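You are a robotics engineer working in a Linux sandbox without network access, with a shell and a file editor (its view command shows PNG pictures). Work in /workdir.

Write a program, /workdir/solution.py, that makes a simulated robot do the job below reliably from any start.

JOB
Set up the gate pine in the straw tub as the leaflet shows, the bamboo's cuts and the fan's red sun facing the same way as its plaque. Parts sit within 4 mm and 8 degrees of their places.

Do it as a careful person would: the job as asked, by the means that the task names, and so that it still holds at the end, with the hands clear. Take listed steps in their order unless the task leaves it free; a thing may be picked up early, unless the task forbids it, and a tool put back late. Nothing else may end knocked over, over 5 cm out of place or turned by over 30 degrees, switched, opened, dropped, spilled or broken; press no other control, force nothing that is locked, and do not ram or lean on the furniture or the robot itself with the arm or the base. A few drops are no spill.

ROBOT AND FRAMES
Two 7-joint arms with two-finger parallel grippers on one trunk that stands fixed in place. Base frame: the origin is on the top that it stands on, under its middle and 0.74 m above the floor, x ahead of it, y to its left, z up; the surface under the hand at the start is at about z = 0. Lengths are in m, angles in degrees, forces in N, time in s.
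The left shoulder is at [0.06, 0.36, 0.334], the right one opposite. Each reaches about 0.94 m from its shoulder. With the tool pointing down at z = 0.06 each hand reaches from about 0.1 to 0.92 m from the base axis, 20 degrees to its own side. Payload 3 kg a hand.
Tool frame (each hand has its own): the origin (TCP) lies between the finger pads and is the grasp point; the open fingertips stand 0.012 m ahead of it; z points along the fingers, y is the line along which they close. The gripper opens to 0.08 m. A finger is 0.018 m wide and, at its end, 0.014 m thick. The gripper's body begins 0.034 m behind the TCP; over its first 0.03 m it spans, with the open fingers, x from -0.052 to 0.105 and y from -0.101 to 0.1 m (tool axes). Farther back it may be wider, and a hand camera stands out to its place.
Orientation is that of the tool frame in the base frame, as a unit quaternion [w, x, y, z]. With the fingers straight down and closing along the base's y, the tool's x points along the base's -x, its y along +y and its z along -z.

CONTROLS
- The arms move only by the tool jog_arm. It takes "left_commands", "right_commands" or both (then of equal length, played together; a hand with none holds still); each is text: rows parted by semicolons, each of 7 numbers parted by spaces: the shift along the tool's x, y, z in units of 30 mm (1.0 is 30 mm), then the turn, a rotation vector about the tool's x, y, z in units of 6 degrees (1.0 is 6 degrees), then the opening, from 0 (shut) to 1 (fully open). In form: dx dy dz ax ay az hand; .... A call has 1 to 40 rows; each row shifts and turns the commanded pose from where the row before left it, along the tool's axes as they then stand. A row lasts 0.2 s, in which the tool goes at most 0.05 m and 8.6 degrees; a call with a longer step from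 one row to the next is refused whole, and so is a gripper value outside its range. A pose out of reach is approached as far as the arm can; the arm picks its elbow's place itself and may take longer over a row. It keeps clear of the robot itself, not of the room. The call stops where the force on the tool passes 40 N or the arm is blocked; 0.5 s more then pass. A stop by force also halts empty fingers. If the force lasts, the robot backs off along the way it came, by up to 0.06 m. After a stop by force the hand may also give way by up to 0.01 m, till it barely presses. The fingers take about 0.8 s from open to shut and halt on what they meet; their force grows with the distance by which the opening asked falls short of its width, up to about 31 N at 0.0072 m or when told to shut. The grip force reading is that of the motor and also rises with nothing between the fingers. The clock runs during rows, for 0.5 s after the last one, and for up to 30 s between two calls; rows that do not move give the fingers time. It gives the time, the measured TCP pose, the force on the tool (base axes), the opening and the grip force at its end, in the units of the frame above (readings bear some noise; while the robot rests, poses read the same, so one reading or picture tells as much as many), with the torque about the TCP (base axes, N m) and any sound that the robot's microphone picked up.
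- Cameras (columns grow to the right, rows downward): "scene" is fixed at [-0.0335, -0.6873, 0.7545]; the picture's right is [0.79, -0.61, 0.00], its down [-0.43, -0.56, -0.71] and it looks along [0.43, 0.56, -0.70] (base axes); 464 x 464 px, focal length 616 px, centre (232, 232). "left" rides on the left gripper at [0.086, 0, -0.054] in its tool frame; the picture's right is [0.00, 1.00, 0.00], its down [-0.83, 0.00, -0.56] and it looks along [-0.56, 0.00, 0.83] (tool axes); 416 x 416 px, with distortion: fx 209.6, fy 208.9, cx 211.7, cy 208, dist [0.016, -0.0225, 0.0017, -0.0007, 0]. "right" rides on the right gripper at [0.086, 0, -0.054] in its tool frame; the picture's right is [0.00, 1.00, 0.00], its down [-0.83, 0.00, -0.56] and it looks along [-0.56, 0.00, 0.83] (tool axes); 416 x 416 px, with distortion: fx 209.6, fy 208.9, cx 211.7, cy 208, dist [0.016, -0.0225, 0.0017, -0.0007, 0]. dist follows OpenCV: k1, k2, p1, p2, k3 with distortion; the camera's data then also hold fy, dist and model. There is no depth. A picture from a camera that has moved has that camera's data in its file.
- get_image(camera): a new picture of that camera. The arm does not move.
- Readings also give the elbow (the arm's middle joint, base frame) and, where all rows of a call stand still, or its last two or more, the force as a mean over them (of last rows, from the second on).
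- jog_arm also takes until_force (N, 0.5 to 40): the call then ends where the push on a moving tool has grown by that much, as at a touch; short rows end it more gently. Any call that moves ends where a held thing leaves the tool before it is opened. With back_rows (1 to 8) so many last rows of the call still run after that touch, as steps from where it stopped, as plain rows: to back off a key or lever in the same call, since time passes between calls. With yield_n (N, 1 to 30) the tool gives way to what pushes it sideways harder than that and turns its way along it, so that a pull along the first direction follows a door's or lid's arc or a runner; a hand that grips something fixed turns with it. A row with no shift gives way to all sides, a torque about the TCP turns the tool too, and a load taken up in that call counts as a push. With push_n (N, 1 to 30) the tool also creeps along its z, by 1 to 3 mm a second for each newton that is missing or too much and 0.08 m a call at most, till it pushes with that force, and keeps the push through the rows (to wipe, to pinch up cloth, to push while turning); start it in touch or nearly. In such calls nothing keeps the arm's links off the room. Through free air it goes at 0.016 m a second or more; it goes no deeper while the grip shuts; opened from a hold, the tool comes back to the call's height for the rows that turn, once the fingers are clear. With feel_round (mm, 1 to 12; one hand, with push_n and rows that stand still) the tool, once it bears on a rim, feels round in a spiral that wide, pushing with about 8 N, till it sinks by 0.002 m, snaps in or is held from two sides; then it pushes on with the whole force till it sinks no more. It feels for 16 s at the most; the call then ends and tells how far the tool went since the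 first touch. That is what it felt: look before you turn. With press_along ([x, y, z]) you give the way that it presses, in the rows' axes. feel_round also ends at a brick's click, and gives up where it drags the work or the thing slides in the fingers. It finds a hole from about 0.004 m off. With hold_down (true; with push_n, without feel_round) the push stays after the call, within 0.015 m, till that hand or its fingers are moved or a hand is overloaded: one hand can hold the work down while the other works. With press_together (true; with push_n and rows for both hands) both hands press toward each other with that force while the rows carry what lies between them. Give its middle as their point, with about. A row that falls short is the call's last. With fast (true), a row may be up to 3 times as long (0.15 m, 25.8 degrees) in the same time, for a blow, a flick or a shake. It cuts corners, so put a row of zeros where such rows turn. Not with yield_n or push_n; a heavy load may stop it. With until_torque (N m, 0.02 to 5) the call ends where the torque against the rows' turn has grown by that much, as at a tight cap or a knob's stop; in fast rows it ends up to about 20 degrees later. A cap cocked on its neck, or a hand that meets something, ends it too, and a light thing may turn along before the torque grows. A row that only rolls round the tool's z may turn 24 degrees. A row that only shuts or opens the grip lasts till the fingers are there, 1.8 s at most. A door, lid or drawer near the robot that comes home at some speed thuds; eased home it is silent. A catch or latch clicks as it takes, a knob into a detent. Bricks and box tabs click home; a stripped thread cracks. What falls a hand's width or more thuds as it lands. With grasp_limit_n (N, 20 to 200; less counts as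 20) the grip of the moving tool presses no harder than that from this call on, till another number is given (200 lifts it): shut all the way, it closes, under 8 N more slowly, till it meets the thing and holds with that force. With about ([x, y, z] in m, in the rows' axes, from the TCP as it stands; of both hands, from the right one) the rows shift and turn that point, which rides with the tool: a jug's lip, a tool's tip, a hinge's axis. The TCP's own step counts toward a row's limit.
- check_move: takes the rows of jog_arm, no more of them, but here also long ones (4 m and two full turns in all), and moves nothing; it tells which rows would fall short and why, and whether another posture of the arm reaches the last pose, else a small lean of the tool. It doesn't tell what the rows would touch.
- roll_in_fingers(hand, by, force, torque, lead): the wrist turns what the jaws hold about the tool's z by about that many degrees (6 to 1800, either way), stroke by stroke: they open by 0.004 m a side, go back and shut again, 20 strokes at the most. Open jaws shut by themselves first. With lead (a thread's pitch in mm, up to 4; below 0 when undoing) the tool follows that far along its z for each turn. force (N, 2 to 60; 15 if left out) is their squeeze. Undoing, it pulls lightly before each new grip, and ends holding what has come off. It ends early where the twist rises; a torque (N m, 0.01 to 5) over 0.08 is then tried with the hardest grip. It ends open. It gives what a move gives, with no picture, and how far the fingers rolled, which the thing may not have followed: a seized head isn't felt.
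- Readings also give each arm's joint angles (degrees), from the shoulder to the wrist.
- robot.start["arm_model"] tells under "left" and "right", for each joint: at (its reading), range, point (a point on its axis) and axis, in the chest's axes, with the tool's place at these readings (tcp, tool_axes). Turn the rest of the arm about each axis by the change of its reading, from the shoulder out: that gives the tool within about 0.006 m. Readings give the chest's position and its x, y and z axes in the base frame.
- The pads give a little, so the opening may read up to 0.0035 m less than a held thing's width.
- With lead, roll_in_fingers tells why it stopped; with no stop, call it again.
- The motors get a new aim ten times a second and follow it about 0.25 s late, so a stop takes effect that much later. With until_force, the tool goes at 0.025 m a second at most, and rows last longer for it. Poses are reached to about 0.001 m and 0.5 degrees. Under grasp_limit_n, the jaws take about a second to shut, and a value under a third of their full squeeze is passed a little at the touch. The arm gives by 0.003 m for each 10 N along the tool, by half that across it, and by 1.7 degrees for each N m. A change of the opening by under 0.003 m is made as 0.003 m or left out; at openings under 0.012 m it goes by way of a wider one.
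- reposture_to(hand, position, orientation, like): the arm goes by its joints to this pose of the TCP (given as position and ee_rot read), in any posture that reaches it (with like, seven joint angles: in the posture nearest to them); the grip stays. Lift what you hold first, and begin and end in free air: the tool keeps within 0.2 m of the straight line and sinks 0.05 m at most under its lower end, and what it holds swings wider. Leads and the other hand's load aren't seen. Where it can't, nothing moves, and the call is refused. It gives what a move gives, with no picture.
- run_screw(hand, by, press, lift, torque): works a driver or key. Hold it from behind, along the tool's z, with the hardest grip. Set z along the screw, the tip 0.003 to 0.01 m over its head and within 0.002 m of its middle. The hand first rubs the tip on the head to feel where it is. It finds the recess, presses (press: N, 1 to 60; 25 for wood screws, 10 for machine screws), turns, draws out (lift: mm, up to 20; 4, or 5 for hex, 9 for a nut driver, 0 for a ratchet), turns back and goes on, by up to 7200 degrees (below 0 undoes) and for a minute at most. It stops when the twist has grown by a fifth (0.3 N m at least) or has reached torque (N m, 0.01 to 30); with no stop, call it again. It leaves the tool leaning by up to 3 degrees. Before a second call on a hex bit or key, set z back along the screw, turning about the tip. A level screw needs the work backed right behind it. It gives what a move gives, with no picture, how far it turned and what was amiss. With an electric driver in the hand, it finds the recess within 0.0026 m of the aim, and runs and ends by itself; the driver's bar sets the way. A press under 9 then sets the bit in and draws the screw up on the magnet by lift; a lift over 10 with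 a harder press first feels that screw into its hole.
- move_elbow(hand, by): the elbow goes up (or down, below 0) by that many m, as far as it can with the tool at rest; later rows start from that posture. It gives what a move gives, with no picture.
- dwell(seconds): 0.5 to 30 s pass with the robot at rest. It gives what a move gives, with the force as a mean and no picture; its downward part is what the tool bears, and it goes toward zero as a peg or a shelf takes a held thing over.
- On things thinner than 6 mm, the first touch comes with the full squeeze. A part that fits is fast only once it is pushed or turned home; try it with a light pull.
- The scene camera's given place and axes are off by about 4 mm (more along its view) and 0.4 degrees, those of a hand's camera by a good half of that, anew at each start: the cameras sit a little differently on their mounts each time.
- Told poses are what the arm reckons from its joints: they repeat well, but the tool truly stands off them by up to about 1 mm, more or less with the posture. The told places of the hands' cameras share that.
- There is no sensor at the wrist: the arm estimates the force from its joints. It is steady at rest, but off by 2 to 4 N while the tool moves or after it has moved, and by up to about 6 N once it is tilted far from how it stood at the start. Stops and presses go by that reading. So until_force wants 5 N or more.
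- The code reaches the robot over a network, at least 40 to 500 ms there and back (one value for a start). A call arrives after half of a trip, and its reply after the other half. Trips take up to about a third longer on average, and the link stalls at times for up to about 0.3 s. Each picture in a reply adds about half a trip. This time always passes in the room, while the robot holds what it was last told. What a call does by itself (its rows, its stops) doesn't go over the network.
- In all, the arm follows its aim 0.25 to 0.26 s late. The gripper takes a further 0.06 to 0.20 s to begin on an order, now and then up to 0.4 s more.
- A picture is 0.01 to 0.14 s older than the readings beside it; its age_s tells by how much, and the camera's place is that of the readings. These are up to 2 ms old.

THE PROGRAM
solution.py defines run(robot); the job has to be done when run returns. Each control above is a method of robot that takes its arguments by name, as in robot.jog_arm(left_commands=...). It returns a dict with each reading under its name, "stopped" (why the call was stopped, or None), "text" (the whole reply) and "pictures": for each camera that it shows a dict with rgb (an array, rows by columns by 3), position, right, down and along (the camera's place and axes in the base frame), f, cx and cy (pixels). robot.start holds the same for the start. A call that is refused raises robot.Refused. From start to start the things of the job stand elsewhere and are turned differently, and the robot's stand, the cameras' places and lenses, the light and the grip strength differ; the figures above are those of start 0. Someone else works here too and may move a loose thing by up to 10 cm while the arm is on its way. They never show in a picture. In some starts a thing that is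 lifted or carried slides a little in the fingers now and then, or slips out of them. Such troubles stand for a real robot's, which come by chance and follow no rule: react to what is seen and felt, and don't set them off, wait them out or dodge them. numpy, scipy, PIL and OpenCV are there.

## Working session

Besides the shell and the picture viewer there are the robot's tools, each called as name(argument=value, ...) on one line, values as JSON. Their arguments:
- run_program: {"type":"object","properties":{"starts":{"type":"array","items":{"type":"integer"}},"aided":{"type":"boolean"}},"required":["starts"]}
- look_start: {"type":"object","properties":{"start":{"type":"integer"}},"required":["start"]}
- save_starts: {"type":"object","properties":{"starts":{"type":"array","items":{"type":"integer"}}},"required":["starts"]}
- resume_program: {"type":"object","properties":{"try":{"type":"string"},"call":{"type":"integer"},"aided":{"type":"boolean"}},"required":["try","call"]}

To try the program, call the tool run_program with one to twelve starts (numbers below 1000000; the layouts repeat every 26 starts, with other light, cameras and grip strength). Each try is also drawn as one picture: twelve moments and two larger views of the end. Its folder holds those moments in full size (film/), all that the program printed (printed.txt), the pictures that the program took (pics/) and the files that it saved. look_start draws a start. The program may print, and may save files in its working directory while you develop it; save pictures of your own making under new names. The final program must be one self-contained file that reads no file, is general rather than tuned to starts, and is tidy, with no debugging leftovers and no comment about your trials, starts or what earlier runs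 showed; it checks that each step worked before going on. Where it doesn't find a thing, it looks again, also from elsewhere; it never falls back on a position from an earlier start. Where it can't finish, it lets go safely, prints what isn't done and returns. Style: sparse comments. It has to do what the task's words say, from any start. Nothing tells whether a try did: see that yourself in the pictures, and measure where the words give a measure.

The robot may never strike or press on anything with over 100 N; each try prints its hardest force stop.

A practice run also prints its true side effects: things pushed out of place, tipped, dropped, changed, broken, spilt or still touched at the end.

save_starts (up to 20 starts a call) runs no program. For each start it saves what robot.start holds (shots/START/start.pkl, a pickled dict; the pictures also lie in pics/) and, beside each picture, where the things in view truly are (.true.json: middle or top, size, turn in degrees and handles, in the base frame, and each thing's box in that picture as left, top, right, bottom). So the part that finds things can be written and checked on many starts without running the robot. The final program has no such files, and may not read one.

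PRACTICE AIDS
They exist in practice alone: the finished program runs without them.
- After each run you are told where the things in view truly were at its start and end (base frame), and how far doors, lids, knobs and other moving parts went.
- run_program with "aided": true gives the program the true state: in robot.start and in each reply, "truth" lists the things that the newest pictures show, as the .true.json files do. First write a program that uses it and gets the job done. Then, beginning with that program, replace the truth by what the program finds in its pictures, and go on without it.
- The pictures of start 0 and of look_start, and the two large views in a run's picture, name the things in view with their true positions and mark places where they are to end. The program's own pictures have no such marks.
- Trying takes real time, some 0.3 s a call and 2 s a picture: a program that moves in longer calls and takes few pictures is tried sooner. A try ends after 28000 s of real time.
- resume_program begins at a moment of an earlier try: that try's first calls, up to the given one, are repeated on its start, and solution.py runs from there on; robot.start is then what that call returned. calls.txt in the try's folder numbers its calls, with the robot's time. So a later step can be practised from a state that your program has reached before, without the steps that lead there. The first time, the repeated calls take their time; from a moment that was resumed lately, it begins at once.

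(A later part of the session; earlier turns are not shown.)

```bash
cd /workdir; ls; ls runs | tail -15; wc -l src/* solution.py
```

```text
layouts.pkl
pics
runs
shots
solution.py
src
start0
tools
view
029_start203
029_start205
029_start212
030_start208
030_start210
030_start211
030_start213
030_start214
030_start215
030_start217
030_start218
030_start219
030_start221
030_start223
030_start225
   209 src/a_geom.py
   243 src/b_arm.py
    81 src/c_things.py
   512 src/d_vision.py
   177 src/e_cell.py
   348 src/e_look.py
   411 src/f_grasp.py
   257 src/g_job.py
  2346 solution.py
  4584 total
```

```bash
cd /workdir; cat tools/g.sh; grep -n "passed its limit" runs/030_start*/spy.txt | cut -c1-400
```

```text
#!/bin/bash
# g.sh RUNPREFIX: the notable lines of each try
for d in /workdir/runs/$1*; do echo "--- $(basename $d) $(grep '^## END' $d/spy.txt | cut -c8-)"; grep "^##" $d/spy.txt | cut -c4- | uniq -c | sed 's/^ *1 //' | awk '/^=====/{h=$0;next} /!!!/&&!/^poles|^find (pot|twine|ring|.* pole)/||/PRINT|LOST|MOVED|put_down|FEEL|NOJOG|SHOVE|SNUG/||/^gauge/&&$2>8||/^misfit/&&$(NF-4)>0.55&&0{if(h){print h;h=""};print}' | cut -c1-${2:-150}; done
runs/030_start215/spy.txt:442:344 jog_arm {'right_commands': '15 rows', 'until_force': 12} t=817.2 p=[0.4861, 0.013, 0.0308] q=[15, 37, 21, 120, 52, 30, 26] w=0.0 F=[-1.1, -1.5, 0.9]  stopped in row 12 (right hand): the force on the tool passed its limit at 40 N (the readings are from after th
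runs/030_start225/spy.txt:105:81 reposture_to {'hand': 'left', 'like': [13, 13, 7, 122, 16, 103, 45]} t=225.5 p=[0.3825, 0.1736, 0.2442] q=[12, 13, 8, 121, 16, 104, 45] w=0.0261 F=[0.4, -0.1, -0.5]  stopped (left hand): the force on the tool passed its limit at 40 N (the readings are from after the stop); th
runs/030_start225/spy.txt:106:## PRINT the left arm was stopped on its way: stopped (left hand): the force on the tool passed its limit at 40 N (the readings are from after the stop); the commanded pose is now the measured one
```

```bash
cd /workdir; cat src/a_geom.py src/b_arm.py src/c_things.py
```

```text
"""Sets up the gate pine: poles, rope ring, pine sprigs, then fan, cabbage and berries."""
import itertools
from collections import namedtuple
from contextlib import contextmanager, suppress

import cv2
import numpy as np
from scipy.spatial.transform import Rotation

RNG = np.random.default_rng(1)
DEG = np.pi / 180
X, Y, Z = np.eye(3)


class Trouble(Exception):
    """A step did not work out."""


class Blocked(Trouble):
    """An arm has no way to where it should go."""


class Bump(Trouble):
    """An arm met something where there should have been room."""


# ---------------------------------------------------------------- geometry

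def unit(v):
    return v / (np.linalg.norm(v, axis=-1, keepdims=True) + 1e-12)


def length(v):
    return np.linalg.norm(v, axis=-1)


def rot(axis, angle):
    angle = np.asarray(angle, float)
    i, j = (axis + 1) % 3, (axis + 2) % 3
    R = np.zeros(angle.shape + (3, 3))
    R[..., axis, axis] = 1
    R[..., i, i] = R[..., j, j] = np.cos(angle)
    R[..., j, i] = np.sin(angle)
    R[..., i, j] = -R[..., j, i]
    return R


def pose(p=(0, 0, 0), R=np.eye(3)):
    p = np.asarray(p, float)
    T = np.zeros(np.broadcast_shapes(p.shape[:-1], R.shape[:-2]) + (4, 4))
    T[..., :3, :3], T[..., :3, 3], T[..., 3, 3] = R, p, 1
    return T


def spin(angle):
    return pose(R=rot(2, angle))


TURN_ANGLES = np.arange(0, 360, 10) * DEG
TURNS = spin(TURN_ANGLES)


def place(T):
    return T[..., :3, 3]


def axes(T):
    return T[..., :3, :3]


def flip(R):
    return np.swapaxes(R, -1, -2)


def inverse(T):
    return pose(-(flip(axes(T)) @ place(T)[..., None])[..., 0], flip(axes(T)))


def apply(T, points):
    return points @ flip(axes(T)) + place(T)[..., None, :]


def shifted(T, by):
    return pose(place(T) + by, axes(T))


def back(tools, by):
    return tools @ pose(-np.asarray(by)[..., None] * Z)


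def to_matrix(vector):
    return Rotation.from_rotvec(vector.reshape(-1, 3)).as_matrix().reshape(vector.shape + (3,))


def to_vector(R):
    return Rotation.from_matrix(R.reshape(-1, 3, 3)).as_rotvec().reshape(R.shape[:-1])


def angle_between(a, b):
    return np.arccos(np.clip((unit(a) * unit(b)).sum(-1), -1, 1))


def heading(T):
    return np.arctan2(T[..., 1, 0], T[..., 0, 0])


def wrap(angle):
    return (angle + np.pi) % (2 * np.pi) - np.pi


def between(A, B, step, turn):
    """Poses from just after A to B."""
    d, w = place(B) - place(A), to_vector(axes(B) @ axes(A).T)
    n = int(max(length(d) / step, length(w) / turn)) + 1
    t = np.arange(1, n + 1)[:, None] / n
    return pose(place(A) + t * d, to_matrix(t * w) @ axes(A))


def along_track(tools, step=0.025):
    return np.vstack([between(A, B, step, 8 * DEG) for A, B in zip(tools, tools[1:])])


def circle(radius, z=0.0, n=36):
    a = np.arange(n) * 2 * np.pi / n
    return np.c_[radius * np.cos(a), radius * np.sin(a), np.full(n, z)]


def product(*ranges):
    return np.array(list(itertools.product(*ranges)), float)


# The form is box, rod (along its z), pill (a rod with rounded ends) or bamboo (a rod with its top cut aslant).
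Solid = namedtuple("Solid", "pose half form")
CUT_HEIGHT = 0.0505


def box(xs, ys, zs, frame=np.eye(4)):
    span = np.array([xs, ys, zs], float)
    return Solid(frame @ pose(span.mean(1)), np.ptp(span, axis=1) / 2, "box")


def rod(a, b, radius):
    a, b = np.array(a, float), np.array(b, float)
    z = unit(b - a)
    x = unit(np.cross(np.eye(3)[np.argmin(abs(z))], z))
    return Solid(pose((a + b) / 2, np.c_[x, np.cross(z, x), z]), np.array([radius, radius, length(b - a) / 2]), "rod")


def column(radius, low, high, form="rod"):
    return Solid(pose((low + high) / 2 * Z), np.array([radius, radius, (high - low) / 2]), form)


def moved(T, solids):
    return [s._replace(pose=T @ s.pose) for s in solids]


def balls_of(solids):
    """Rows of centre and radius that fill the solids."""
    out = []
    for s in solids:
        if s.form == "box":
            r = s.half.min() * (0.15 if s.half.min() < 0.008 else 0.35)
            counts = np.ceil(2 * (s.half - r) / max(2.6 * r, 0.011)).astype(int) + 1
            grid = product(*[np.linspace(-1, 1, n) for n in counts])
            centres = grid[abs(grid).max(1) > 0.999] * (s.half - r)
        else:
            r = s.half[0]
            reach = max(s.half[2] - (0.7 if s.form == "rod" else 1) * r, 0)
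            centres = np.linspace(-reach, reach, int(np.ceil(2 * reach / max(0.8 * r, 0.012))) + 1)[:, None] * Z
        out.append(np.c_[apply(s.pose, centres), np.full(len(centres), r)])
    return np.vstack(out)


def solid_distance(s, p):
    """Signed distance of points, given as three rows in the solid's frame."""
    half, corner = s.half[:, None], s.half.min() * (s.form == "pill")
    q = abs(p) - half if s.form == "box" else np.array([np.hypot(p[0], p[1]), abs(p[2])]) - half[1:] + corner
    d = np.sqrt((np.maximum(q, 0) ** 2).sum(0)) + np.minimum(q.max(0), 0) - corner
    if s.form == "bamboo":
        d = np.maximum(d, unit(np.array([0, -CUT_HEIGHT, 2 * s.half[0]])) @ (p - half))
    return d


def distance(points, solids, far):
    """Signed distance of each point to the nearest solid, cut off at far."""
    flat = np.ascontiguousarray(points.reshape(-1, 3).T, np.float32)
    out = np.full(flat.shape[1], far, np.float32)
    low, high = flat.min(1, initial=np.inf), flat.max(1, initial=-np.inf)
    for s in solids:
        centre, reach = place(s.pose), abs(axes(s.pose)) @ s.half + far
        a, b = (centre - reach).astype(np.float32), (centre + reach).astype(np.float32)
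        if (a > high).any() or (b < low).any():
            continue
        near = np.flatnonzero((flat[2] < b[2]) & (flat[2] > a[2]) & (flat[1] < b[1])
                              & (flat[1] > a[1]) & (flat[0] < b[0]) & (flat[0] > a[0]))
        out[near] = np.minimum(out[near], solid_distance(s, axes(s.pose).T @ (flat[:, near] - centre[:, None])))
    return out.reshape(points.shape[:-1])


def gap(T, balls, solids):
    """Least room, up to 0.05, between balls that ride on the poses T and the solids."""
    out = 0.05
    for some in (balls[balls[:, 3] <= 0.013], balls[balls[:, 3] > 0.013]):
        if len(some):
            room = distance(apply(T, some[:, :3]), solids, some[:, 3].max() + 0.05) - some[:, 3]
            out = np.minimum(out, room.min(-1))
    return out


# ---------------------------------------------------------------- the arms

JOINT_OFFSETS = np.array([[0, 0, 0], [0, 0, 0], [0, 0, 0], [0.0825, 0, 0.316],
                          [-0.0825, 0, 0.384], [0, 0, 0], [-0.088, 0, 0]])
WRIST_TO_TCP = 0.207
JOINT_WEIGHTS = np.array([1.0, 1.0, 0.8, 0.8, 0.5, 0.5, 0.3])
REST = np.array([0, -55, 0, 125, 0, 100, 0]) * DEG
OPEN, EMPTY, PADS = 0.08, 0.0008, 0.0015
REAR = -0.14
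PALM = [box((-0.024, 0.024), (-0.102, 0.102), (-0.1, -0.033)),
        box((-0.053, -0.02), (-0.018, 0.018), (-0.087, -0.04)),
        rod((0.093, 0, -0.092), (0.093, 0, -0.046), 0.021),
        rod((0.02, 0, -0.098), (0.085, 0, -0.072), 0.012)]
WRIST = [column(0.047, -0.285, -0.09), rod((0, -0.09, -0.125), (0, 0.09, -0.125), 0.032)]
FINGER = [box((-0.009, 0.009), (0, 0.014), (-0.008, 0.012)), rod((0, 0.0115, -0.008), (0, 0.018, -0.04), 0.0115)]
FINGER_BALLS, BODY_BALLS = balls_of(FINGER), balls_of(PALM + WRIST)


def finger_frames(width):
    return [spin(turn) @ pose(np.minimum(width, OPEN)[..., None] / 2 * Y) for turn in (0, np.pi)]


def hand_solids(width):
    return [s for T in finger_frames(width) for s in moved(T, FINGER)] + PALM + WRIST


def hand_balls(width):
    return balls_of(hand_solids(width))


def hand_gap(tools, widths, solids):
    rooms = [gap(tools @ T, FINGER_BALLS, solids) for T in finger_frames(widths)]
    return np.min(rooms + [gap(tools, BODY_BALLS, solids)], axis=0)


class Arm:
    """Kinematics, shape and last known state of one arm."""

    def __init__(self, name, start):
        model = start["arm_model"][name]
        self.name = name
        self.side = side = 1 if name == "right" else -1
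        self.shoulder = np.array(start["chest position"]) + model["point"][0]
        self.limits = np.array(model["range"]).T * DEG
        self.links = {
            0: [rod((0, -0.12, 0), (0, 0.12, 0), 0.074)],
            2: [rod((0, 0, 0.03), (0, 0, 0.28), 0.066), rod((0, 0, 0.2), (0.0825, 0, 0.316), 0.064)],
            3: [rod((0, -0.115, 0), (0, 0.115, 0), 0.062), rod((0, 0, 0), (-0.0825, 0, 0.11), 0.064),
                rod((-0.0825, 0, 0.02), (-0.0825, 0, 0.13), 0.06)],
            4: [rod((0, 0, -0.3), (0, 0, -0.17), 0.06), rod((0, side * 0.04, -0.2), (0, side * 0.08, 0), 0.045),
                rod((0, -side * 0.05, 0), (0, side * 0.13, 0), 0.056)],
            5: [rod((0, 0, 0), (-0.1, 0, 0), 0.052)]}
        self.link_balls = {k: balls_of(solids) for k, solids in self.links.items()}
        foot = pose(self.shoulder * [1, 1, 0])
        self.base = moved(foot, [column(0.072, 0, 0.16), column(0.068, 0.16, 0.34),
                                 box((-0.155, 0.025), (-0.095, 0.095), (0, 0.03)),
                                 box((-0.15, 0), (-0.07, 0.07), (0, 0.12))])
        self.guard = self.base + moved(foot, [column(0.098, 0, 0.14)])  # the robot keeps the other hand out of this
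        self.held = None
        self.grip, self.span = np.eye(4), 0.0
        self.reserved, self.failed, self.trail = [], [], []
        self.opening = 1.0
        self.eye, self.gain = np.eye(4), None
        self.read(start)

    def read(self, reply):
        w, x, y, z = reply[self.name + "_ee_rot"]
        self.tool = pose(reply[self.name + "_position"], Rotation.from_quat([x, y, z, w]).as_matrix())
        self.q = np.array(reply[self.name + "_joint angles"]) * DEG
        self.width = reply[self.name + "_gripper_width"]
        self.force = np.array(reply[self.name + "_force"])

    def frames(self, q):
        """The seven link frames and the tool's."""
        T, out = pose(self.shoulder), []
        for k, offset in enumerate(JOINT_OFFSETS):
            T = T @ pose(offset, rot(1, q[..., k]) if k % 2 else rot(2, self.side * q[..., k]))
            out.append(T)
        return out + [T @ pose(WRIST_TO_TCP * Z)]

    def solids(self, q=None, width=None):
        F = self.frames(self.q if q is None else q)
        hand = hand_solids(self.width if width is None else width)
        return moved(F[7], hand) + [s for k, link in self.links.items() for s in moved(F[k], link)]

    def slack(self, q):
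        """How far the joints are from their ends and the elbow from being stretched."""
        ends = np.minimum(q - self.limits[0], self.limits[1] - q).min(-1)
        return np.minimum(ends, q[..., 3] - 35 * DEG)

    def postures(self, tools, step=9 * DEG):
        """Postures that reach the tool poses, and for each the index of its pose."""
        last = np.arange(self.limits[0, 6] + 10 * DEG, self.limits[1, 6] - 8 * DEG, step)
        index = np.repeat(np.arange(len(tools)), len(last))
        q7 = np.tile(last, len(tools))
        R6 = axes(tools)[index] @ rot(2, -self.side * q7)
        d = place(tools)[index] - WRIST_TO_TCP * R6[..., 2] - R6 @ JOINT_OFFSETS[6] - self.shoulder
        upper, fore = JOINT_OFFSETS[3], JOINT_OFFSETS[4]
        with np.errstate(invalid="ignore"):
            cosine = (length(d) ** 2 - upper @ upper - fore @ fore) / (2 * length(upper) * length(fore))
            q4 = np.arccos(cosine) + angle_between(upper, fore)
            d4, d6 = rot(1, -q4) @ upper + fore, np.einsum("nij,ni->nj", R6, d)
            swing = np.arccos(d4[:, 2] / np.hypot(d6[:, 0], d6[:, 2]))
        out = []
        for wrist, shoulder in product((1, -1), (1, -1)):
            q6 = wrap(wrist * swing - np.arctan2(d6[:, 0], d6[:, 2]))
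            d5 = np.einsum("nij,nj->ni", rot(1, q6), d6)
            q5 = wrap(np.arctan2(0, d4[:, 0]) - np.arctan2(d5[:, 1], d5[:, 0]))
            R3 = R6 @ rot(1, -q6) @ rot(2, -q5) @ rot(1, -q4)
            q1 = np.arctan2(shoulder * R3[:, 1, 2], shoulder * R3[:, 0, 2])
            q2 = shoulder * np.arccos(np.clip(R3[:, 2, 2], -1, 1))
            q3 = np.arctan2(shoulder * R3[:, 2, 1], -shoulder * R3[:, 2, 0])
            out.append(np.c_[self.side * q1, q2, self.side * q3, q4, self.side * q5, q6, q7])
        q, index = np.vstack(out), np.tile(index, 4)
        good = (self.slack(q) > 5 * DEG) & (abs(q[:, 0]) < 120 * DEG) & (abs(q[:, 2]) < 125 * DEG)
        return q[good], index[good]

    def jacobian(self, q):
        F = self.frames(q)
        turn = np.stack([T[..., :3, 1] if k % 2 else self.side * T[..., :3, 2] for k, T in enumerate(F[:7])], -2)
        lever = place(F[7])[..., None, :] - np.stack([place(T) for T in F[:7]], -2)
        return F[7], flip(np.concatenate([np.cross(turn, lever), turn], -1))

    def follow(self, q, tools, each=False, slack=3 * DEG):
        """The postures through which the arm jogs along the tool poses, and whether it keeps up."""
        out, good = [], []
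        for goal in tools:
            for _ in range(2):
                T, J = self.jacobian(q)
                error = np.concatenate([place(goal) - place(T), to_vector(axes(goal) @ flip(axes(T)))], -1)
                q = q + (flip(J) @ np.linalg.solve(J @ flip(J) + 1e-5 * np.eye(6), error[..., None]))[..., 0]
            good.append((length(error) < 0.006) & (self.slack(q) > slack))
            out.append(q)
        return np.array(out), np.array(good) if each else np.all(good, axis=0)

    def ease(self, q):
        """From 0 to 1: how freely the tool can move on from these postures."""
        J = self.jacobian(q)[1]
        least = np.sqrt(np.maximum(np.linalg.eigvalsh(J @ flip(J))[..., 0], 0))
        upright = (q[..., 1] + 85 * DEG) / (25 * DEG)
        return np.clip(np.minimum.reduce([least / 0.1, self.slack(q) / (20 * DEG), upright]), 0, 1)

    def price(self, q):
        """Awkward postures cost more, and so do those like the ones in which something failed."""
        price = 0.3 * joint_distance(q, REST) + 3 * (1 - self.ease(q))
        T = self.frames(q)[7]
        for bad in self.failed:
            B = self.frames(bad)[7]
            apart = length(place(T) - place(B)) / 0.08 + length(axes(T) - axes(B)).sum(-1) / 1.5
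            price += 3 * np.maximum(1 - joint_distance(q, bad) / 0.6, 0) + 3 * np.maximum(1 - apart, 0)
        return price

    @contextmanager
    def trying(self, q):
        """Remembers the posture if what is done with it fails."""
        try:
            yield
        except Trouble:
            self.failed.append(q)
            raise

    def link_room(self, q, solids):
        F = self.frames(q)
        rooms = [gap(F[k], balls, solids) + 0.02 * (k == 0) for k, balls in self.link_balls.items()]
        return np.min(rooms, axis=0)

    def own_room(self, q, balls):
        """Room between what rides on the tool and the arm's own links."""
        F = self.frames(q)
        rooms = [gap(F[7], balls, self.base)] + [gap(F[k], self.link_balls[k], self.base) for k in (4, 5)]
        rooms += [gap(inverse(F[k]) @ F[7], balls, self.links[k]) for k in (0, 2, 3)]
        rooms += [gap(inverse(F[0]) @ F[k], self.link_balls[k], self.links[0]) for k in (4, 5)]
        front = balls[balls[:, 2] > -0.1]
        rooms.append(gap(inverse(F[4]) @ F[7], front, self.links[4]) + 0.01)
        return np.min(rooms, axis=0)

    def room(self, q, balls, solids):
        """Least room of the whole arm; the links have to keep a little more than the hand."""
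        tool, links = self.frames(q)[7], self.link_room(q, solids) - 0.008
        return np.minimum.reduce([gap(tool, balls, solids), tool[..., 0, 3] - REAR, links, self.own_room(q, balls)])


def joint_distance(a, b):
    return length((a - b) * JOINT_WEIGHTS)


def joint_path(arm, start, goal, balls, solids, margin):
    """Corners of a clear path in joint space, or None."""
    ends = np.array([start, goal])
    tight = arm.room(ends, balls, solids) - 0.002

    def free_share(a, b):
        t = np.linspace(0, 1, int(joint_distance(a, b) / 0.03) + 2)
        q = a + t[:, None] * (b - a)
        need = np.minimum(margin, (tight + 0.04 * joint_distance(q[:, None], ends)).min(1))
        blocked = np.flatnonzero(arm.room(q, balls, solids) < need)
        return t[max(blocked[0] - 2, 0)] if len(blocked) else 1.0

    def grow(tree, target):
        nodes, parents = tree
        near = int(np.argmin(joint_distance(np.array(nodes), target)))
        share = free_share(nodes[near], target)
        if share > 0:
            nodes.append(nodes[near] + share * (target - nodes[near]))
            parents.append(near)
        return share

    def branch(tree):
        out, k = [], len(tree[0]) - 1
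        while k >= 0:
            out.append(tree[0][k])
            k = tree[1][k]
        return out

    def targets():
        """Postures to grow towards, and for which tree: first those the arm came by, then ever wilder ones."""
        yield from itertools.product(arm.trail[:-7:-1], (0, 1))
        for spread, count in ((0.2, 24), (0.3, 24), (0.4, 40), (0.6, 60), (1.0, 80)):
            q = RNG.dirichlet([1, 1, 1], 1000) @ np.array([start, goal, REST]) + RNG.normal(size=(1000, 7)) * spread
            x, y, z = place(arm.frames(q)[7]).T
            q = q[(arm.ease(q) > 0.7) & ((x > 0.15) & (abs(y) < 0.6) & (z < 0.7) | (spread == 1))]
            q = q[arm.room(q, balls, solids) > margin + 0.005]
            yield from zip(q[np.argsort(joint_distance(q[:, None], ends).sum(1))][:2 * count:2], itertools.cycle((0, 1)))
            for side in (0, 1) * 2:
                q = RNG.choice(trees[side][0], 300) + RNG.normal(size=(300, 7)) * 0.25
                q = q[(arm.ease(q) > 0.5) & (arm.room(q, balls, solids) > margin)]
                yield from zip(q[np.argsort(joint_distance(q, REST))[:16:2]], itertools.repeat(side))

    if free_share(start, goal) == 1:
        return [goal]
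    trees = ([start], [-1]), ([goal], [-1])
    for target, side in targets():
        one, other = trees[side], trees[1 - side]
        if grow(one, target) > 0 and grow(other, one[0][-1]) == 1:
            path = branch(trees[0])[::-1] + branch(trees[1])[1:]
            out, k = [], 0
            while k < len(path) - 1:
                k = next((j for j in range(len(path) - 1, k + 1, -1) if free_share(path[k], path[j]) == 1), k + 1)
                out.append(path[k])
            return out
    return None


# ---------------------------------------------------------------- the things

KINDS = ("tub", "leaflet", "corner", "sprig stand", "pole stand", "pot", "twine",
         "tall pole", "medium pole", "short pole", "ring", "pine", "pine", "berry", "cabbage", "fan")
TUB_TOP = 0.075
POLE_RADIUS, BORE_RADIUS, STEM_RADIUS = 0.014, 0.0103, 0.005
RING_RADIUS, ROPE_RADIUS = 0.045, 0.006
BIG_HOLE, SMALL_HOLE = 0.0148, 0.0058
HOLE_DEPTH = 0.045
POLES = {"tall pole": 0.235, "medium pole": 0.2, "short pole": 0.165}
# Stem length, whole length, radius of the head.
SPRIGS = {"pine": (0.083, 0.155, 0.019), "berry": (0.075, 0.122, 0.018), "cabbage": (0.065, 0.096, 0.022)}
FAN_STEM, FAN_LENGTH, BLADE = 0.082, 0.125, 0.005
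# In the tub's frame, with the plaque towards -y.
HOLES = {"tall pole": np.array([0, 0.022, TUB_TOP]),
         "medium pole": np.array([-0.017, -0.011, TUB_TOP]),
         "short pole": np.array([0.017, -0.011, TUB_TOP])}
HOLES.update({name: rot(2, a * DEG) @ [0.07, 0, TUB_TOP] for name, a in
              (("left pine", 160), ("right pine", 20), ("fan", -35), ("cabbage", -90), ("berry", -145))})
HOLES["ring"] = np.array([0, 0, TUB_TOP + ROPE_RADIUS])
POLE_STAND_HOLES = np.array([[0.055, 0, 0.008], [0, 0, 0.008], [-0.055, 0, 0.008]])
SPRIG_STAND_HOLES = np.array([[0.07, 0.04, 0.006], [0, 0.04, 0.006], [-0.07, 0.04, 0.006],
                              [0.035, -0.04, 0.006], [-0.035, -0.04, 0.006]])
LEAFLET_FACE = pose((0, -0.0965, 0), rot(0, 60 * DEG))

TABLE = box((-0.1, 1), (-1, 1), (-0.2, 0))
WALLS = [box((0, 0.7), (-2, 0.7), (0, 2)), box((-2, 0), (0, 0.7), (0, 2))]
POST = [column(0.052, 0, 0.08), box((-0.125, 0.076), (-0.034, 0.034), (0.065, 0.125)),
        rod((-0.012, 0, 0.11), (-0.19, 0, 1.0), 0.026), box((-0.25, -0.03), (-0.07, 0.07), (0.9, 1.15))]
UNSEEN = [box((0.12, 0.8), (-0.65, 0.7), (0, 0.27))] + moved(pose((0.7, 0.62, 0)), WALLS)


def solids_of(kind):
    if kind in POLES:
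        return [column(POLE_RADIUS, 0, POLES[kind], "bamboo")]
    if kind in SPRIGS:
        stem, whole, radius = SPRIGS[kind]
        return [column(STEM_RADIUS, 0, stem + 0.002), column(radius, stem - 0.001, whole, "pill")]
    if kind == "ring":
        rope = circle(RING_RADIUS + 0.0005, n=16)
        return [rod(a, b, ROPE_RADIUS + 0.0005) for a, b in zip(rope, np.roll(rope, 1, 0))]
    return {"fan": [column(STEM_RADIUS, 0, FAN_STEM + 0.005),
                    box((-0.016, 0.016), (-0.002, 0.002), (FAN_STEM + 0.005, FAN_LENGTH)),
                    box((-0.03, 0.03), (-0.002, 0.002), (FAN_STEM + 0.018, FAN_LENGTH - 0.003))],
            "tub": [column(0.092, 0, TUB_TOP)],
            "pole stand": [box((-0.095, 0.095), (-0.045, 0.045), (0, 0.04))],
            "sprig stand": [box((-0.1, 0.1), (-0.065, 0.065), (0, 0.042))],
            "leaflet": [box((-0.213, 0.213), (0, 0.31), (-0.12, 0.004), LEAFLET_FACE)],
            "corner": WALLS,
            "pot": [column(0.082, 0, 0.143)],
            "twine": [column(0.045, 0, 0.076)]}[kind]


class Thing:
    """Something on the table; its pose is None until it is found."""

    def __init__(self, kind, where=None):
        self.kind, self.pose = kind, where
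        self.shape = solids_of(kind)
        self.marks = marks_of(kind)
        self.colour, self.token = token_of(kind)
        self.loose = kind in POLES or kind in SPRIGS or kind in ("ring", "fan")
        self.hole, self.lost = None, where is None
        self.round = kind in SPRIGS or kind == "ring"
        self.freedom = np.array([1, 1, 1, 1, 1, not self.round] if self.loose else [1, 1, 0, 0, 0, 1], float)
        self.stem = SPRIGS[kind][0] if kind in SPRIGS else FAN_STEM if kind == "fan" else np.inf
        self.depth = 0 if kind == "ring" else HOLE_DEPTH

    def solids(self):
        return [] if self.pose is None else moved(self.pose, self.shape)

    def bottom(self):
        balls = balls_of(self.solids())
        return (balls[:, 2] - balls[:, 3]).min()

    def settle(self, within=0.0):
        """Sets it on the table if it is taken to be below the top, or no more than so far above."""
        if self.bottom() < within:
            self.pose = shifted(self.pose, -self.bottom() * Z)
```

```bash
cd /workdir; cat src/e_cell.py src/g_job.py
```

```text
# ---------------------------------------------------------------- moving

class Cell:
    """The robot, what it knows of the table, and safe moves among those things."""

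    def __init__(self, robot):
        self.robot = robot
        self.left, self.right = self.arms = [Arm(name, robot.start) for name in ("left", "right")]
        self.things = [Thing(kind) for kind in KINDS]
        self.tub = self.the("tub")
        scene = robot.start["pictures"]["scene"]["position"]
        self.fixed = [TABLE, rod(scene - 0.03 * Z, scene + 0.08 * Z, 0.05)] + POST
        self.body = POST + self.left.base + self.right.base
        self.unseen = UNSEEN

    def the(self, kind):
        return next(thing for thing in self.things if thing.kind == kind)

    def other(self, arm):
        return self.right if arm is self.left else self.left

    def holder(self, part):
        return next((arm for arm in self.arms if arm.held is part), None)

    def surroundings(self, skip=()):
        return self.fixed + self.unseen + [s for thing in self.things if thing not in skip for s in thing.solids()]

    def obstacles(self, arm, skip=(), partner=None):
        """All that the arm must keep clear of, the table first, with the other arm as it stands or in a given posture."""
        other = self.other(arm)
        body = other.solids() + other.reserved if partner is None else other.solids(partner, OPEN)
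        return self.surroundings([*skip, arm.held]) + other.guard + body

    def carried(self, arm):
        """The balls of the hand and of what it holds."""
        held = moved(inverse(arm.grip), arm.held.shape) if arm.held else []
        return balls_of(hand_solids(arm.width) + held)

    def note(self, reply):
        for arm in self.arms:
            arm.read(reply)
            if arm.held:
                arm.held.pose = arm.tool @ inverse(arm.grip)
        for arm in self.arms:
            if arm.held and arm.width < EMPTY:
                part, arm.held = arm.held, None
                part.lost = True
                part.settle(np.inf)
                raise Trouble(f"the {part.kind} slipped out of the {arm.name} hand")
        return reply["stopped"]

    def play(self, arm, rows, **options):
        text = ";".join(" ".join(f"{v:.4f}" for v in [*row, arm.opening]) for row in rows)
        try:
            return self.note(self.robot.jog_arm(**{arm.name + "_commands": text}, **options))
        except self.robot.Refused as refusal:
            raise Trouble(f"the {arm.name} arm refused a move: {refusal}")

    def jog(self, arm, tools, step=0.015, turn=4 * DEG, **options):
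        """Straight moves through the tool poses; gives the reason if the arm was stopped."""
        rows, last = [], arm.tool
        for goal in tools:
            for T in between(last, goal, step, turn):
                D = inverse(last) @ T
                rows.append([*place(D) / 0.03, *to_vector(axes(D)) / (6 * DEG)])
                last = T
        for k in range(0, len(rows), 40):
            stopped = self.play(arm, rows[k:k + 40], **options)
            if stopped:
                return stopped
        return None

    def glide(self, arm, tools, **options):
        """A jog that has to get there."""
        stopped = self.jog(arm, tools, **options)
        if length(place(arm.tool) - place(tools[-1])) > 0.004:
            arm.failed.append(arm.q)
            raise Trouble(f"the {arm.name} arm did not get through: {stopped or 'out of reach'}")

    def set_fingers(self, arm, width):
        arm.opening = float(np.clip(width / OPEN, 0, 1))
        self.play(arm, np.zeros((2, 6)))

    def hop(self, arm, q, splits=3):
        T = arm.frames(q)[7]
        x, y, z, w = Rotation.from_matrix(axes(T)).as_quat().tolist()
        try:
            reply = self.robot.reposture_to(hand=arm.name, position=place(T).tolist(),
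                                            orientation=[w, x, y, z], like=(q / DEG).tolist())
        except self.robot.Refused as refusal:
            if not splits:
                raise Blocked(f"the {arm.name} arm refused a move: {refusal}")
            self.hop(arm, (arm.q + q) / 2, splits - 1)
            return self.hop(arm, q, splits - 1)
        stopped = self.note(reply)
        if stopped or length(place(arm.tool) - place(T)) > 0.01:
            raise Bump(f"the {arm.name} arm was stopped on its way: {stopped}")

    def hops(self, arm, start, goal):
        """Splits a joint move until the tool stays near the straight line in each piece."""
        t = np.linspace(0, 1, 15)[:, None]
        p = place(arm.frames(start + t * (goal - start))[7])
        stray, sink = length(p - (p[0] + t * (p[-1] - p[0]))).max(), min(p[0, 2], p[-1, 2]) - p[:, 2].min()
        if stray < 0.12 and sink < 0.025 and abs(goal - start).max() < 170 * DEG:
            return [goal]
        middle = (start + goal) / 2
        return self.hops(arm, start, middle) + self.hops(arm, middle, goal)

    def straight_out(self, arm, q, balls, solids):
        """A short straight move from the posture to where there is more room: its tool pose and posture."""
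        T, room = arm.frames(q)[7], arm.room(q[None], balls, solids)[0]
        if room > 0.04:
            return None, q
        ways = unit(np.array([Z, -T[:3, 2], Z - T[:3, 2], 0.5 * Z + X, 0.5 * Z - X, 0.5 * Z + Y, 0.5 * Z - Y]))
        tools = shifted(T, np.arange(0.01, 0.101, 0.01)[:, None, None] * ways)
        path, good = arm.follow(np.tile(q, (len(ways), 1)), tools, each=True)
        rooms = np.where(good, arm.room(path, balls, solids), -1)
        clear = np.minimum.accumulate(rooms) > room - 0.002
        gain = np.where(clear, np.minimum(rooms, 0.042) - 0.05 * length(place(tools) - place(T)), -1)
        best = np.unravel_index(gain.argmax(), gain.shape)
        return (tools[best], path[best]) if gain[best] > room + 0.004 else (None, q)

    def follow_path(self, arm, goal, balls, solids):
        """Whether the arm got to the posture by a clear path; it halts if it takes another posture than planned."""
        path = joint_path(arm, arm.q, goal, balls, solids, 0.03) or joint_path(arm, arm.q, goal, balls, solids, 0.014)
        if path is None:
            raise Blocked(f"no clear way for the {arm.name} arm")
        corners = [q for a, b in zip([arm.q] + path, path) for q in self.hops(arm, a, b)]
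        for q in corners:
            arm.trail.append(arm.q)
            self.hop(arm, q)
            if q is not corners[-1] and joint_distance(arm.q, q) > 0.2:
                return False
        return True

    def travel(self, arm, goal):
        """To a posture: straight out of any narrow place, by the joints through free air, and straight in."""
        if joint_distance(arm.q, goal) < 0.01:
            return
        balls, solids = self.carried(arm), self.obstacles(arm)
        out = self.straight_out(arm, arm.q, balls, solids)[0]
        into, end = self.straight_out(arm, goal, balls, solids)
        if out is not None:
            self.jog(arm, [out])
        with arm.trying(goal):
            if not any(self.follow_path(arm, end, balls, solids) for _ in range(4)):
                raise Blocked(f"the {arm.name} arm keeps leaving its path")
        if into is not None:
            self.glide(arm, [arm.frames(goal)[7]])

    def rest(self, *arms):
        for arm in arms:
            if joint_distance(arm.q, REST) > 0.15:
                try:
                    self.travel(arm, REST)
                except Blocked:
                    self.travel(self.other(arm), REST)
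                    self.travel(arm, REST)
            if not arm.held and arm.opening < 1:
                self.set_fingers(arm, OPEN)

    def nearest_posture(self, arm, tools, cost=0.0, margin=0.03, like=None):
        """Of the postures with room to spare at these tool poses, the one that is cheapest to go to, and its price."""
        solids, balls = self.obstacles(arm), self.carried(arm)
        keep = np.flatnonzero(gap(tools, balls, solids) > margin)
        q, index = arm.postures(tools[keep], (14 if len(keep) > 20 else 5) * DEG)
        price = np.broadcast_to(cost, len(tools))[keep[index]] + arm.price(q)
        price += 0.7 * joint_distance(q, arm.q if like is None else like)
        order = np.argsort(price)
        for k in range(0, min(len(order), 3000), 150):
            some = order[k:k + 150]
            good = np.flatnonzero(arm.room(q[some], balls, solids) > margin * 0.8)
            if len(good):
                return q[some[good[0]]], price[some[good[0]]]
        return None, np.inf


# ---------------------------------------------------------------- the job

class Job(Planner):
    short, pushed, shoved, alarm = 0.0023, 0 * Z, (), False

    def take(self, part, way, track):
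        """Closes in along the track and grips."""
        arm = way.arm
        self.glide(arm, track, step=0.005, until_force=12)
        self.set_fingers(arm, 0)
        narrowest = min(way.width, 2 * SPRIGS[part.kind][2]) if part.kind in SPRIGS else way.width
        if not max(0.88 * narrowest - 0.005, EMPTY + PADS) < arm.width + PADS < 1.12 * way.width + 0.005:
            arm.failed.append(arm.q)
            self.set_fingers(arm, way.width + GAPE)
            self.jog(arm, track[-2::-1])
            raise Trouble(f"the {part.kind} was not between the fingers")
        arm.held, arm.grip, arm.span = part, inverse(part.pose) @ arm.tool, arm.width + PADS

    def release(self, arm, gape, track):
        """Opens the fingers and leaves along the track, taken from where the hand stands."""
        arm.held = None
        self.set_fingers(arm, arm.span + gape)
        self.glide(arm, arm.tool @ inverse(track[0]) @ track[1:], step=0.005)

    def fetch(self, part):
        way = self.plan_fetch(part)
        if price_of(way) + self.passes > DEAR and self.make_room(part, way is None):
            return
        if way is None:
            raise Trouble(f"no grip for the {part.kind}")
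        arm, self.passes = way.arm, min(self.passes, 2)
        self.rest(self.other(arm))
        self.set_fingers(arm, way.width + GAPE)
        self.approach(way, part)
        self.take(part, way, way.track[:4])
        self.glide(arm, way.track[4:], step=0.008)

    def make_room(self, part, stuck):
        """Pushes the part, or the tub or a stand (once each), out of a tight spot; whether that was done.
        A part that leans may roll off when it falls, so it is pushed only if there is no grip for it."""
        lying = part.kind == "ring" or abs(part.pose[2, 2]) < (0.9 if stuck else 0.3)
        balls = balls_of(part.solids() + self.tub.solids())
        near = [t for t in map(self.the, ("tub", "sprig stand", "pole stand")) if gap(np.eye(4), balls, t.solids()) < 0.045]
        movable = [t for t in near if t not in self.shoved] + ([part] if lying and self.shoved.count(part) < 4 else [])
        thing, way = self.plan_room(part, movable)
        if way:
            shortfall = self.push(way, thing, 0.003, 25 if thing is self.tub else 12)
            self.shoved = [*self.shoved, thing]
            self.shift(thing, shifted(thing.pose, (place(way.track[3]) - place(way.track[1]) - shortfall) * [1, 1, 0]))
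        return way is not None

    def push(self, way, witness, step, force):
        """Gives by how much the push fell short."""
        arm = way.arm
        self.rest(self.other(arm))
        self.set_fingers(arm, 0)
        self.approach(way, witness)
        self.glide(arm, way.track[:2], step=0.005, until_force=10)
        self.jog(arm, way.track[2:3], step=step, until_force=force)
        shortfall = place(way.track[2]) - place(arm.tool)
        self.glide(arm, shifted(way.track[3:], -shortfall), step=0.005)
        return shortfall

    def approach(self, way, part):
        """Goes to the start of the way and makes sure that the part is still there and the way still clear."""
        self.travel(way.arm, way.start)
        with way.arm.trying(way.start):
            for thing in self.confirm(way.arm, part).news:
                if hand_gap(along_track(way.track), np.array(way.width + GAPE), thing.solids()).min() < 0:
                    raise Trouble(f"the {thing.kind} has got in the way")

    def hand_over(self, giver, posture, way):
        """Passes the part on, unless it turns out to sit otherwise in the hand than was planned for."""
        part, taker = giver.held, way.arm
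        self.travel(giver, posture)
        if self.gauge(giver) > 0.006:
            return
        track = back(part.pose @ way.grip, np.array([APPROACH, 0.02, 0]))
        self.set_fingers(taker, way.width + GAPE)
        start = self.nearest_posture(taker, track[:1], margin=0.012, like=way.start)[0]
        if start is None:
            taker.failed.append(way.start)
            raise Trouble(f"the {taker.name} arm does not reach the {part.kind}")
        self.travel(taker, start)
        self.alarm = not self.alarm and self.slippage(giver) > 0.004  # after an alarm, the gauging counts
        if self.alarm:
            return
        self.take(part, way, track)
        self.passes += 1
        self.release(giver, GAPE, back(giver.tool, np.array([0, APPROACH])))

    def lower(self, arm, hover, goal):
        """Takes the held part down, feeling for the hole if it meets the rim; whether it got there."""
        part = arm.held
        self.jog(arm, [hover, shifted(goal, -0.002 * Z)], step=0.005, until_force=8)
        if part.depth and arm.tool[2, 3] > goal[2, 3] + 0.012:
            self.play(arm, np.zeros((2, 6)), push_n=6, feel_round=4, press_along=(-arm.tool[2, :3]).tolist())
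            self.jog(arm, [shifted(arm.tool, (goal - arm.tool)[2, 3] * Z)], step=0.005, until_force=8)
        if arm.tool[2, 3] > goal[2, 3] + 0.012:
            return False
        expected = part.pose
        if self.slippage(arm) > 0.015:
            with suppress(Blocked):
                self.gauge(arm)
        return departure(part, part.pose, expected) < 0.015

    def insert(self, way):
        """Brings the held part over its place, gauges it there and lowers it; lets go only if it is in."""
        arm, part = way.arm, way.arm.held
        self.travel(arm, way.start)
        arm.reserved = [s for q in arm.follow(arm.q, along_track(way.track))[0][1::3] for s in arm.solids(q)]
        change = self.gauge(arm)
        way = self.plan_descent(arm)
        if way is None or not self.within_a_jog(arm, way.track):
            if change < 0.004:
                raise Trouble(f"the {arm.name} arm has no way down with the {part.kind}")
            return
        self.glide(arm, way.track[1:2], step=0.005, until_force=10)
        self.confirm(self.other(arm), self.tub)
        if not self.lower(arm, way.track[1], way.track[4]):
            self.glide(arm, way.track[1::-1], step=0.008)
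            raise Trouble(f"the {part.kind} did not go in")
        part.pose = self.seat(part)
        self.release(arm, LOOSE, way.track[4:])

    def within_a_jog(self, arm, track):
        """Whether the track starts near the hand, and the arm can follow it from its posture and clear of all else."""
        off = inverse(arm.tool) @ track[0]
        if length(place(off)) > 0.012 or length(to_vector(axes(off))) > 7 * DEG:
            return False
        path, keeps_up = arm.follow(arm.q, along_track([arm.tool, *track], 0.01), slack=0.5 * DEG)
        return keeps_up and arm.link_room(path, self.obstacles(arm)).min() > 0.005

    def put_down(self, arm):
        way = self.plan_put_down(arm)
        if way:
            self.travel(arm, way.start)
        goal = way.track[1] if way else shifted(arm.tool, -arm.tool[2, 3] * Z)
        self.jog(arm, [shifted(goal, -0.004 * Z)], step=0.005, until_force=7)
        self.release(arm, GAPE, way.track[1:] if way else back(arm.tool, np.array([0, RETREAT])))

    def carry_on(self, arm):
        """One step with the held part: into its place, into the other hand, or back onto the table."""
        other = self.other(arm)
        self.rest(other)
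        self.snap(other)
        self.search([self.tub])
        plan = self.snugly(self.plan_onward, arm, 9)
        if isinstance(plan, Relay):
            with arm.trying(plan.posture):
                self.hand_over(arm, plan.posture, plan.way)
        elif plan:
            try:
                with arm.trying(plan.start):
                    self.insert(plan)
            finally:
                arm.reserved = []
        else:
            self.put_down(arm)

    def nudge(self, ring):
        """Pushes the ring towards its place, allowing for how far the last push went."""
        self.short = np.clip(self.short + 0.7 * (place(ring.pose) - place(self.seat(ring))) @ self.pushed, -0.001, 0.005)
        self.pushed = 0 * Z
        way = self.plan_nudge(ring, self.short)
        if way is None:
            raise Trouble("no way to push the ring")
        self.push(way, self.tub, 0.001, 10)
        self.pushed = unit(place(way.track[2]) - place(way.track[1]))

    def misfit(self, part):
        """How far the part is off its place, as a share of what will do. A part in its hole has next to no play."""
        T = inverse(self.seat(part)) @ part.pose
        aside, high = (0.004, 0.007) if part.kind == "ring" else (0.009, 0.022)
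        mouth = apply(T, part.depth * Z[None])[0]
        return max(length(mouth[:2]) / aside, abs(T[2, 3]) / high, angle_between(T[:3, 2], Z) / (11 * DEG),
                   0 if part.round else abs(heading(T)) / (8 * DEG))

    def install(self, part, enough):
        """Works on the part until it is seen in its place; whether it is."""
        troubles, misfit, self.passes = [], np.inf, 0
        for _ in range(36):
            try:
                if self.holder(part):
                    self.carry_on(self.holder(part))
                    continue
                self.locate(part)
                misfit = self.misfit(part)
                if misfit < enough:
                    break
                enough = min(enough + 0.04 * (misfit < 1), 0.85)
                if part.kind == "ring" and misfit < 3 and part.pose[2, 2] > 0.98:
                    self.nudge(part)
                else:
                    self.fetch(part)
                misfit = np.inf
            except Trouble as trouble:
                print(trouble)
                troubles.append(str(trouble))
                if troubles.count(str(trouble)) > 6 or part.pose is None or self.tub.pose is None:
                    break
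                if isinstance(trouble, Bump) or troubles.count(str(trouble)) == 3:
                    self.resurvey()
        return misfit < 1 and not part.lost and not self.holder(part)

    def easiest(self, *plans):
        """Of several sequences of two parts with their holes, the one that leaves the hands most room."""
        prices = []
        for (first, first.hole), (second, second.hole) in plans:
            if first.lost or second.lost:
                return plans[0]
            price, stood = price_of(self.plan_fetch(first)), first.pose
            first.pose = self.seat(first)
            prices.append(min(price, 30) + min(price_of(self.plan_fetch(second)), 30))
            first.pose = stood
        return plans[int(np.argmin(prices))]

    def steps(self):
        """The parts with their holes, in the order of the leaflet."""
        def own(*kinds):
            return [(self.the(kind), kind) for kind in kinds]

        yield from own("tall pole")
        yield from self.easiest(own("medium pole", "short pole"), own("short pole", "medium pole"))
        yield from own("ring")
        pines, holes = [t for t in self.things if t.kind == "pine"], ("left pine", "right pine")
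        yield from self.easiest(list(zip(pines, holes)), list(zip(pines, holes[::-1])))
        yield from own("fan", "cabbage", "berry")

    def work(self):
        """Gives the holes whose parts have been seen in place."""
        done = []
        try:
            self.survey()
            for part, part.hole in self.steps():
                if not self.install(part, 0.42 if part.kind == "ring" else 0.55):
                    return done
                done.append(part.hole)
            return [t.hole for t in self.things if t.loose and self.install(t, 0.8)]
        except Trouble as trouble:
            print(trouble)
            return done

    def withdraw(self):
        for arm in sorted(self.arms, key=lambda arm: arm.held is not None) * 2:
            with suppress(Trouble):
                if arm.held:
                    self.put_down(arm)
                self.rest(arm)


def run(robot):
    job = Job(robot)
    done = job.work()
    job.withdraw()
    left = [hole for hole in HOLES if hole not in done]
    print("Not done: " + ", ".join(left) if left else "The gate pine is set up.")
```

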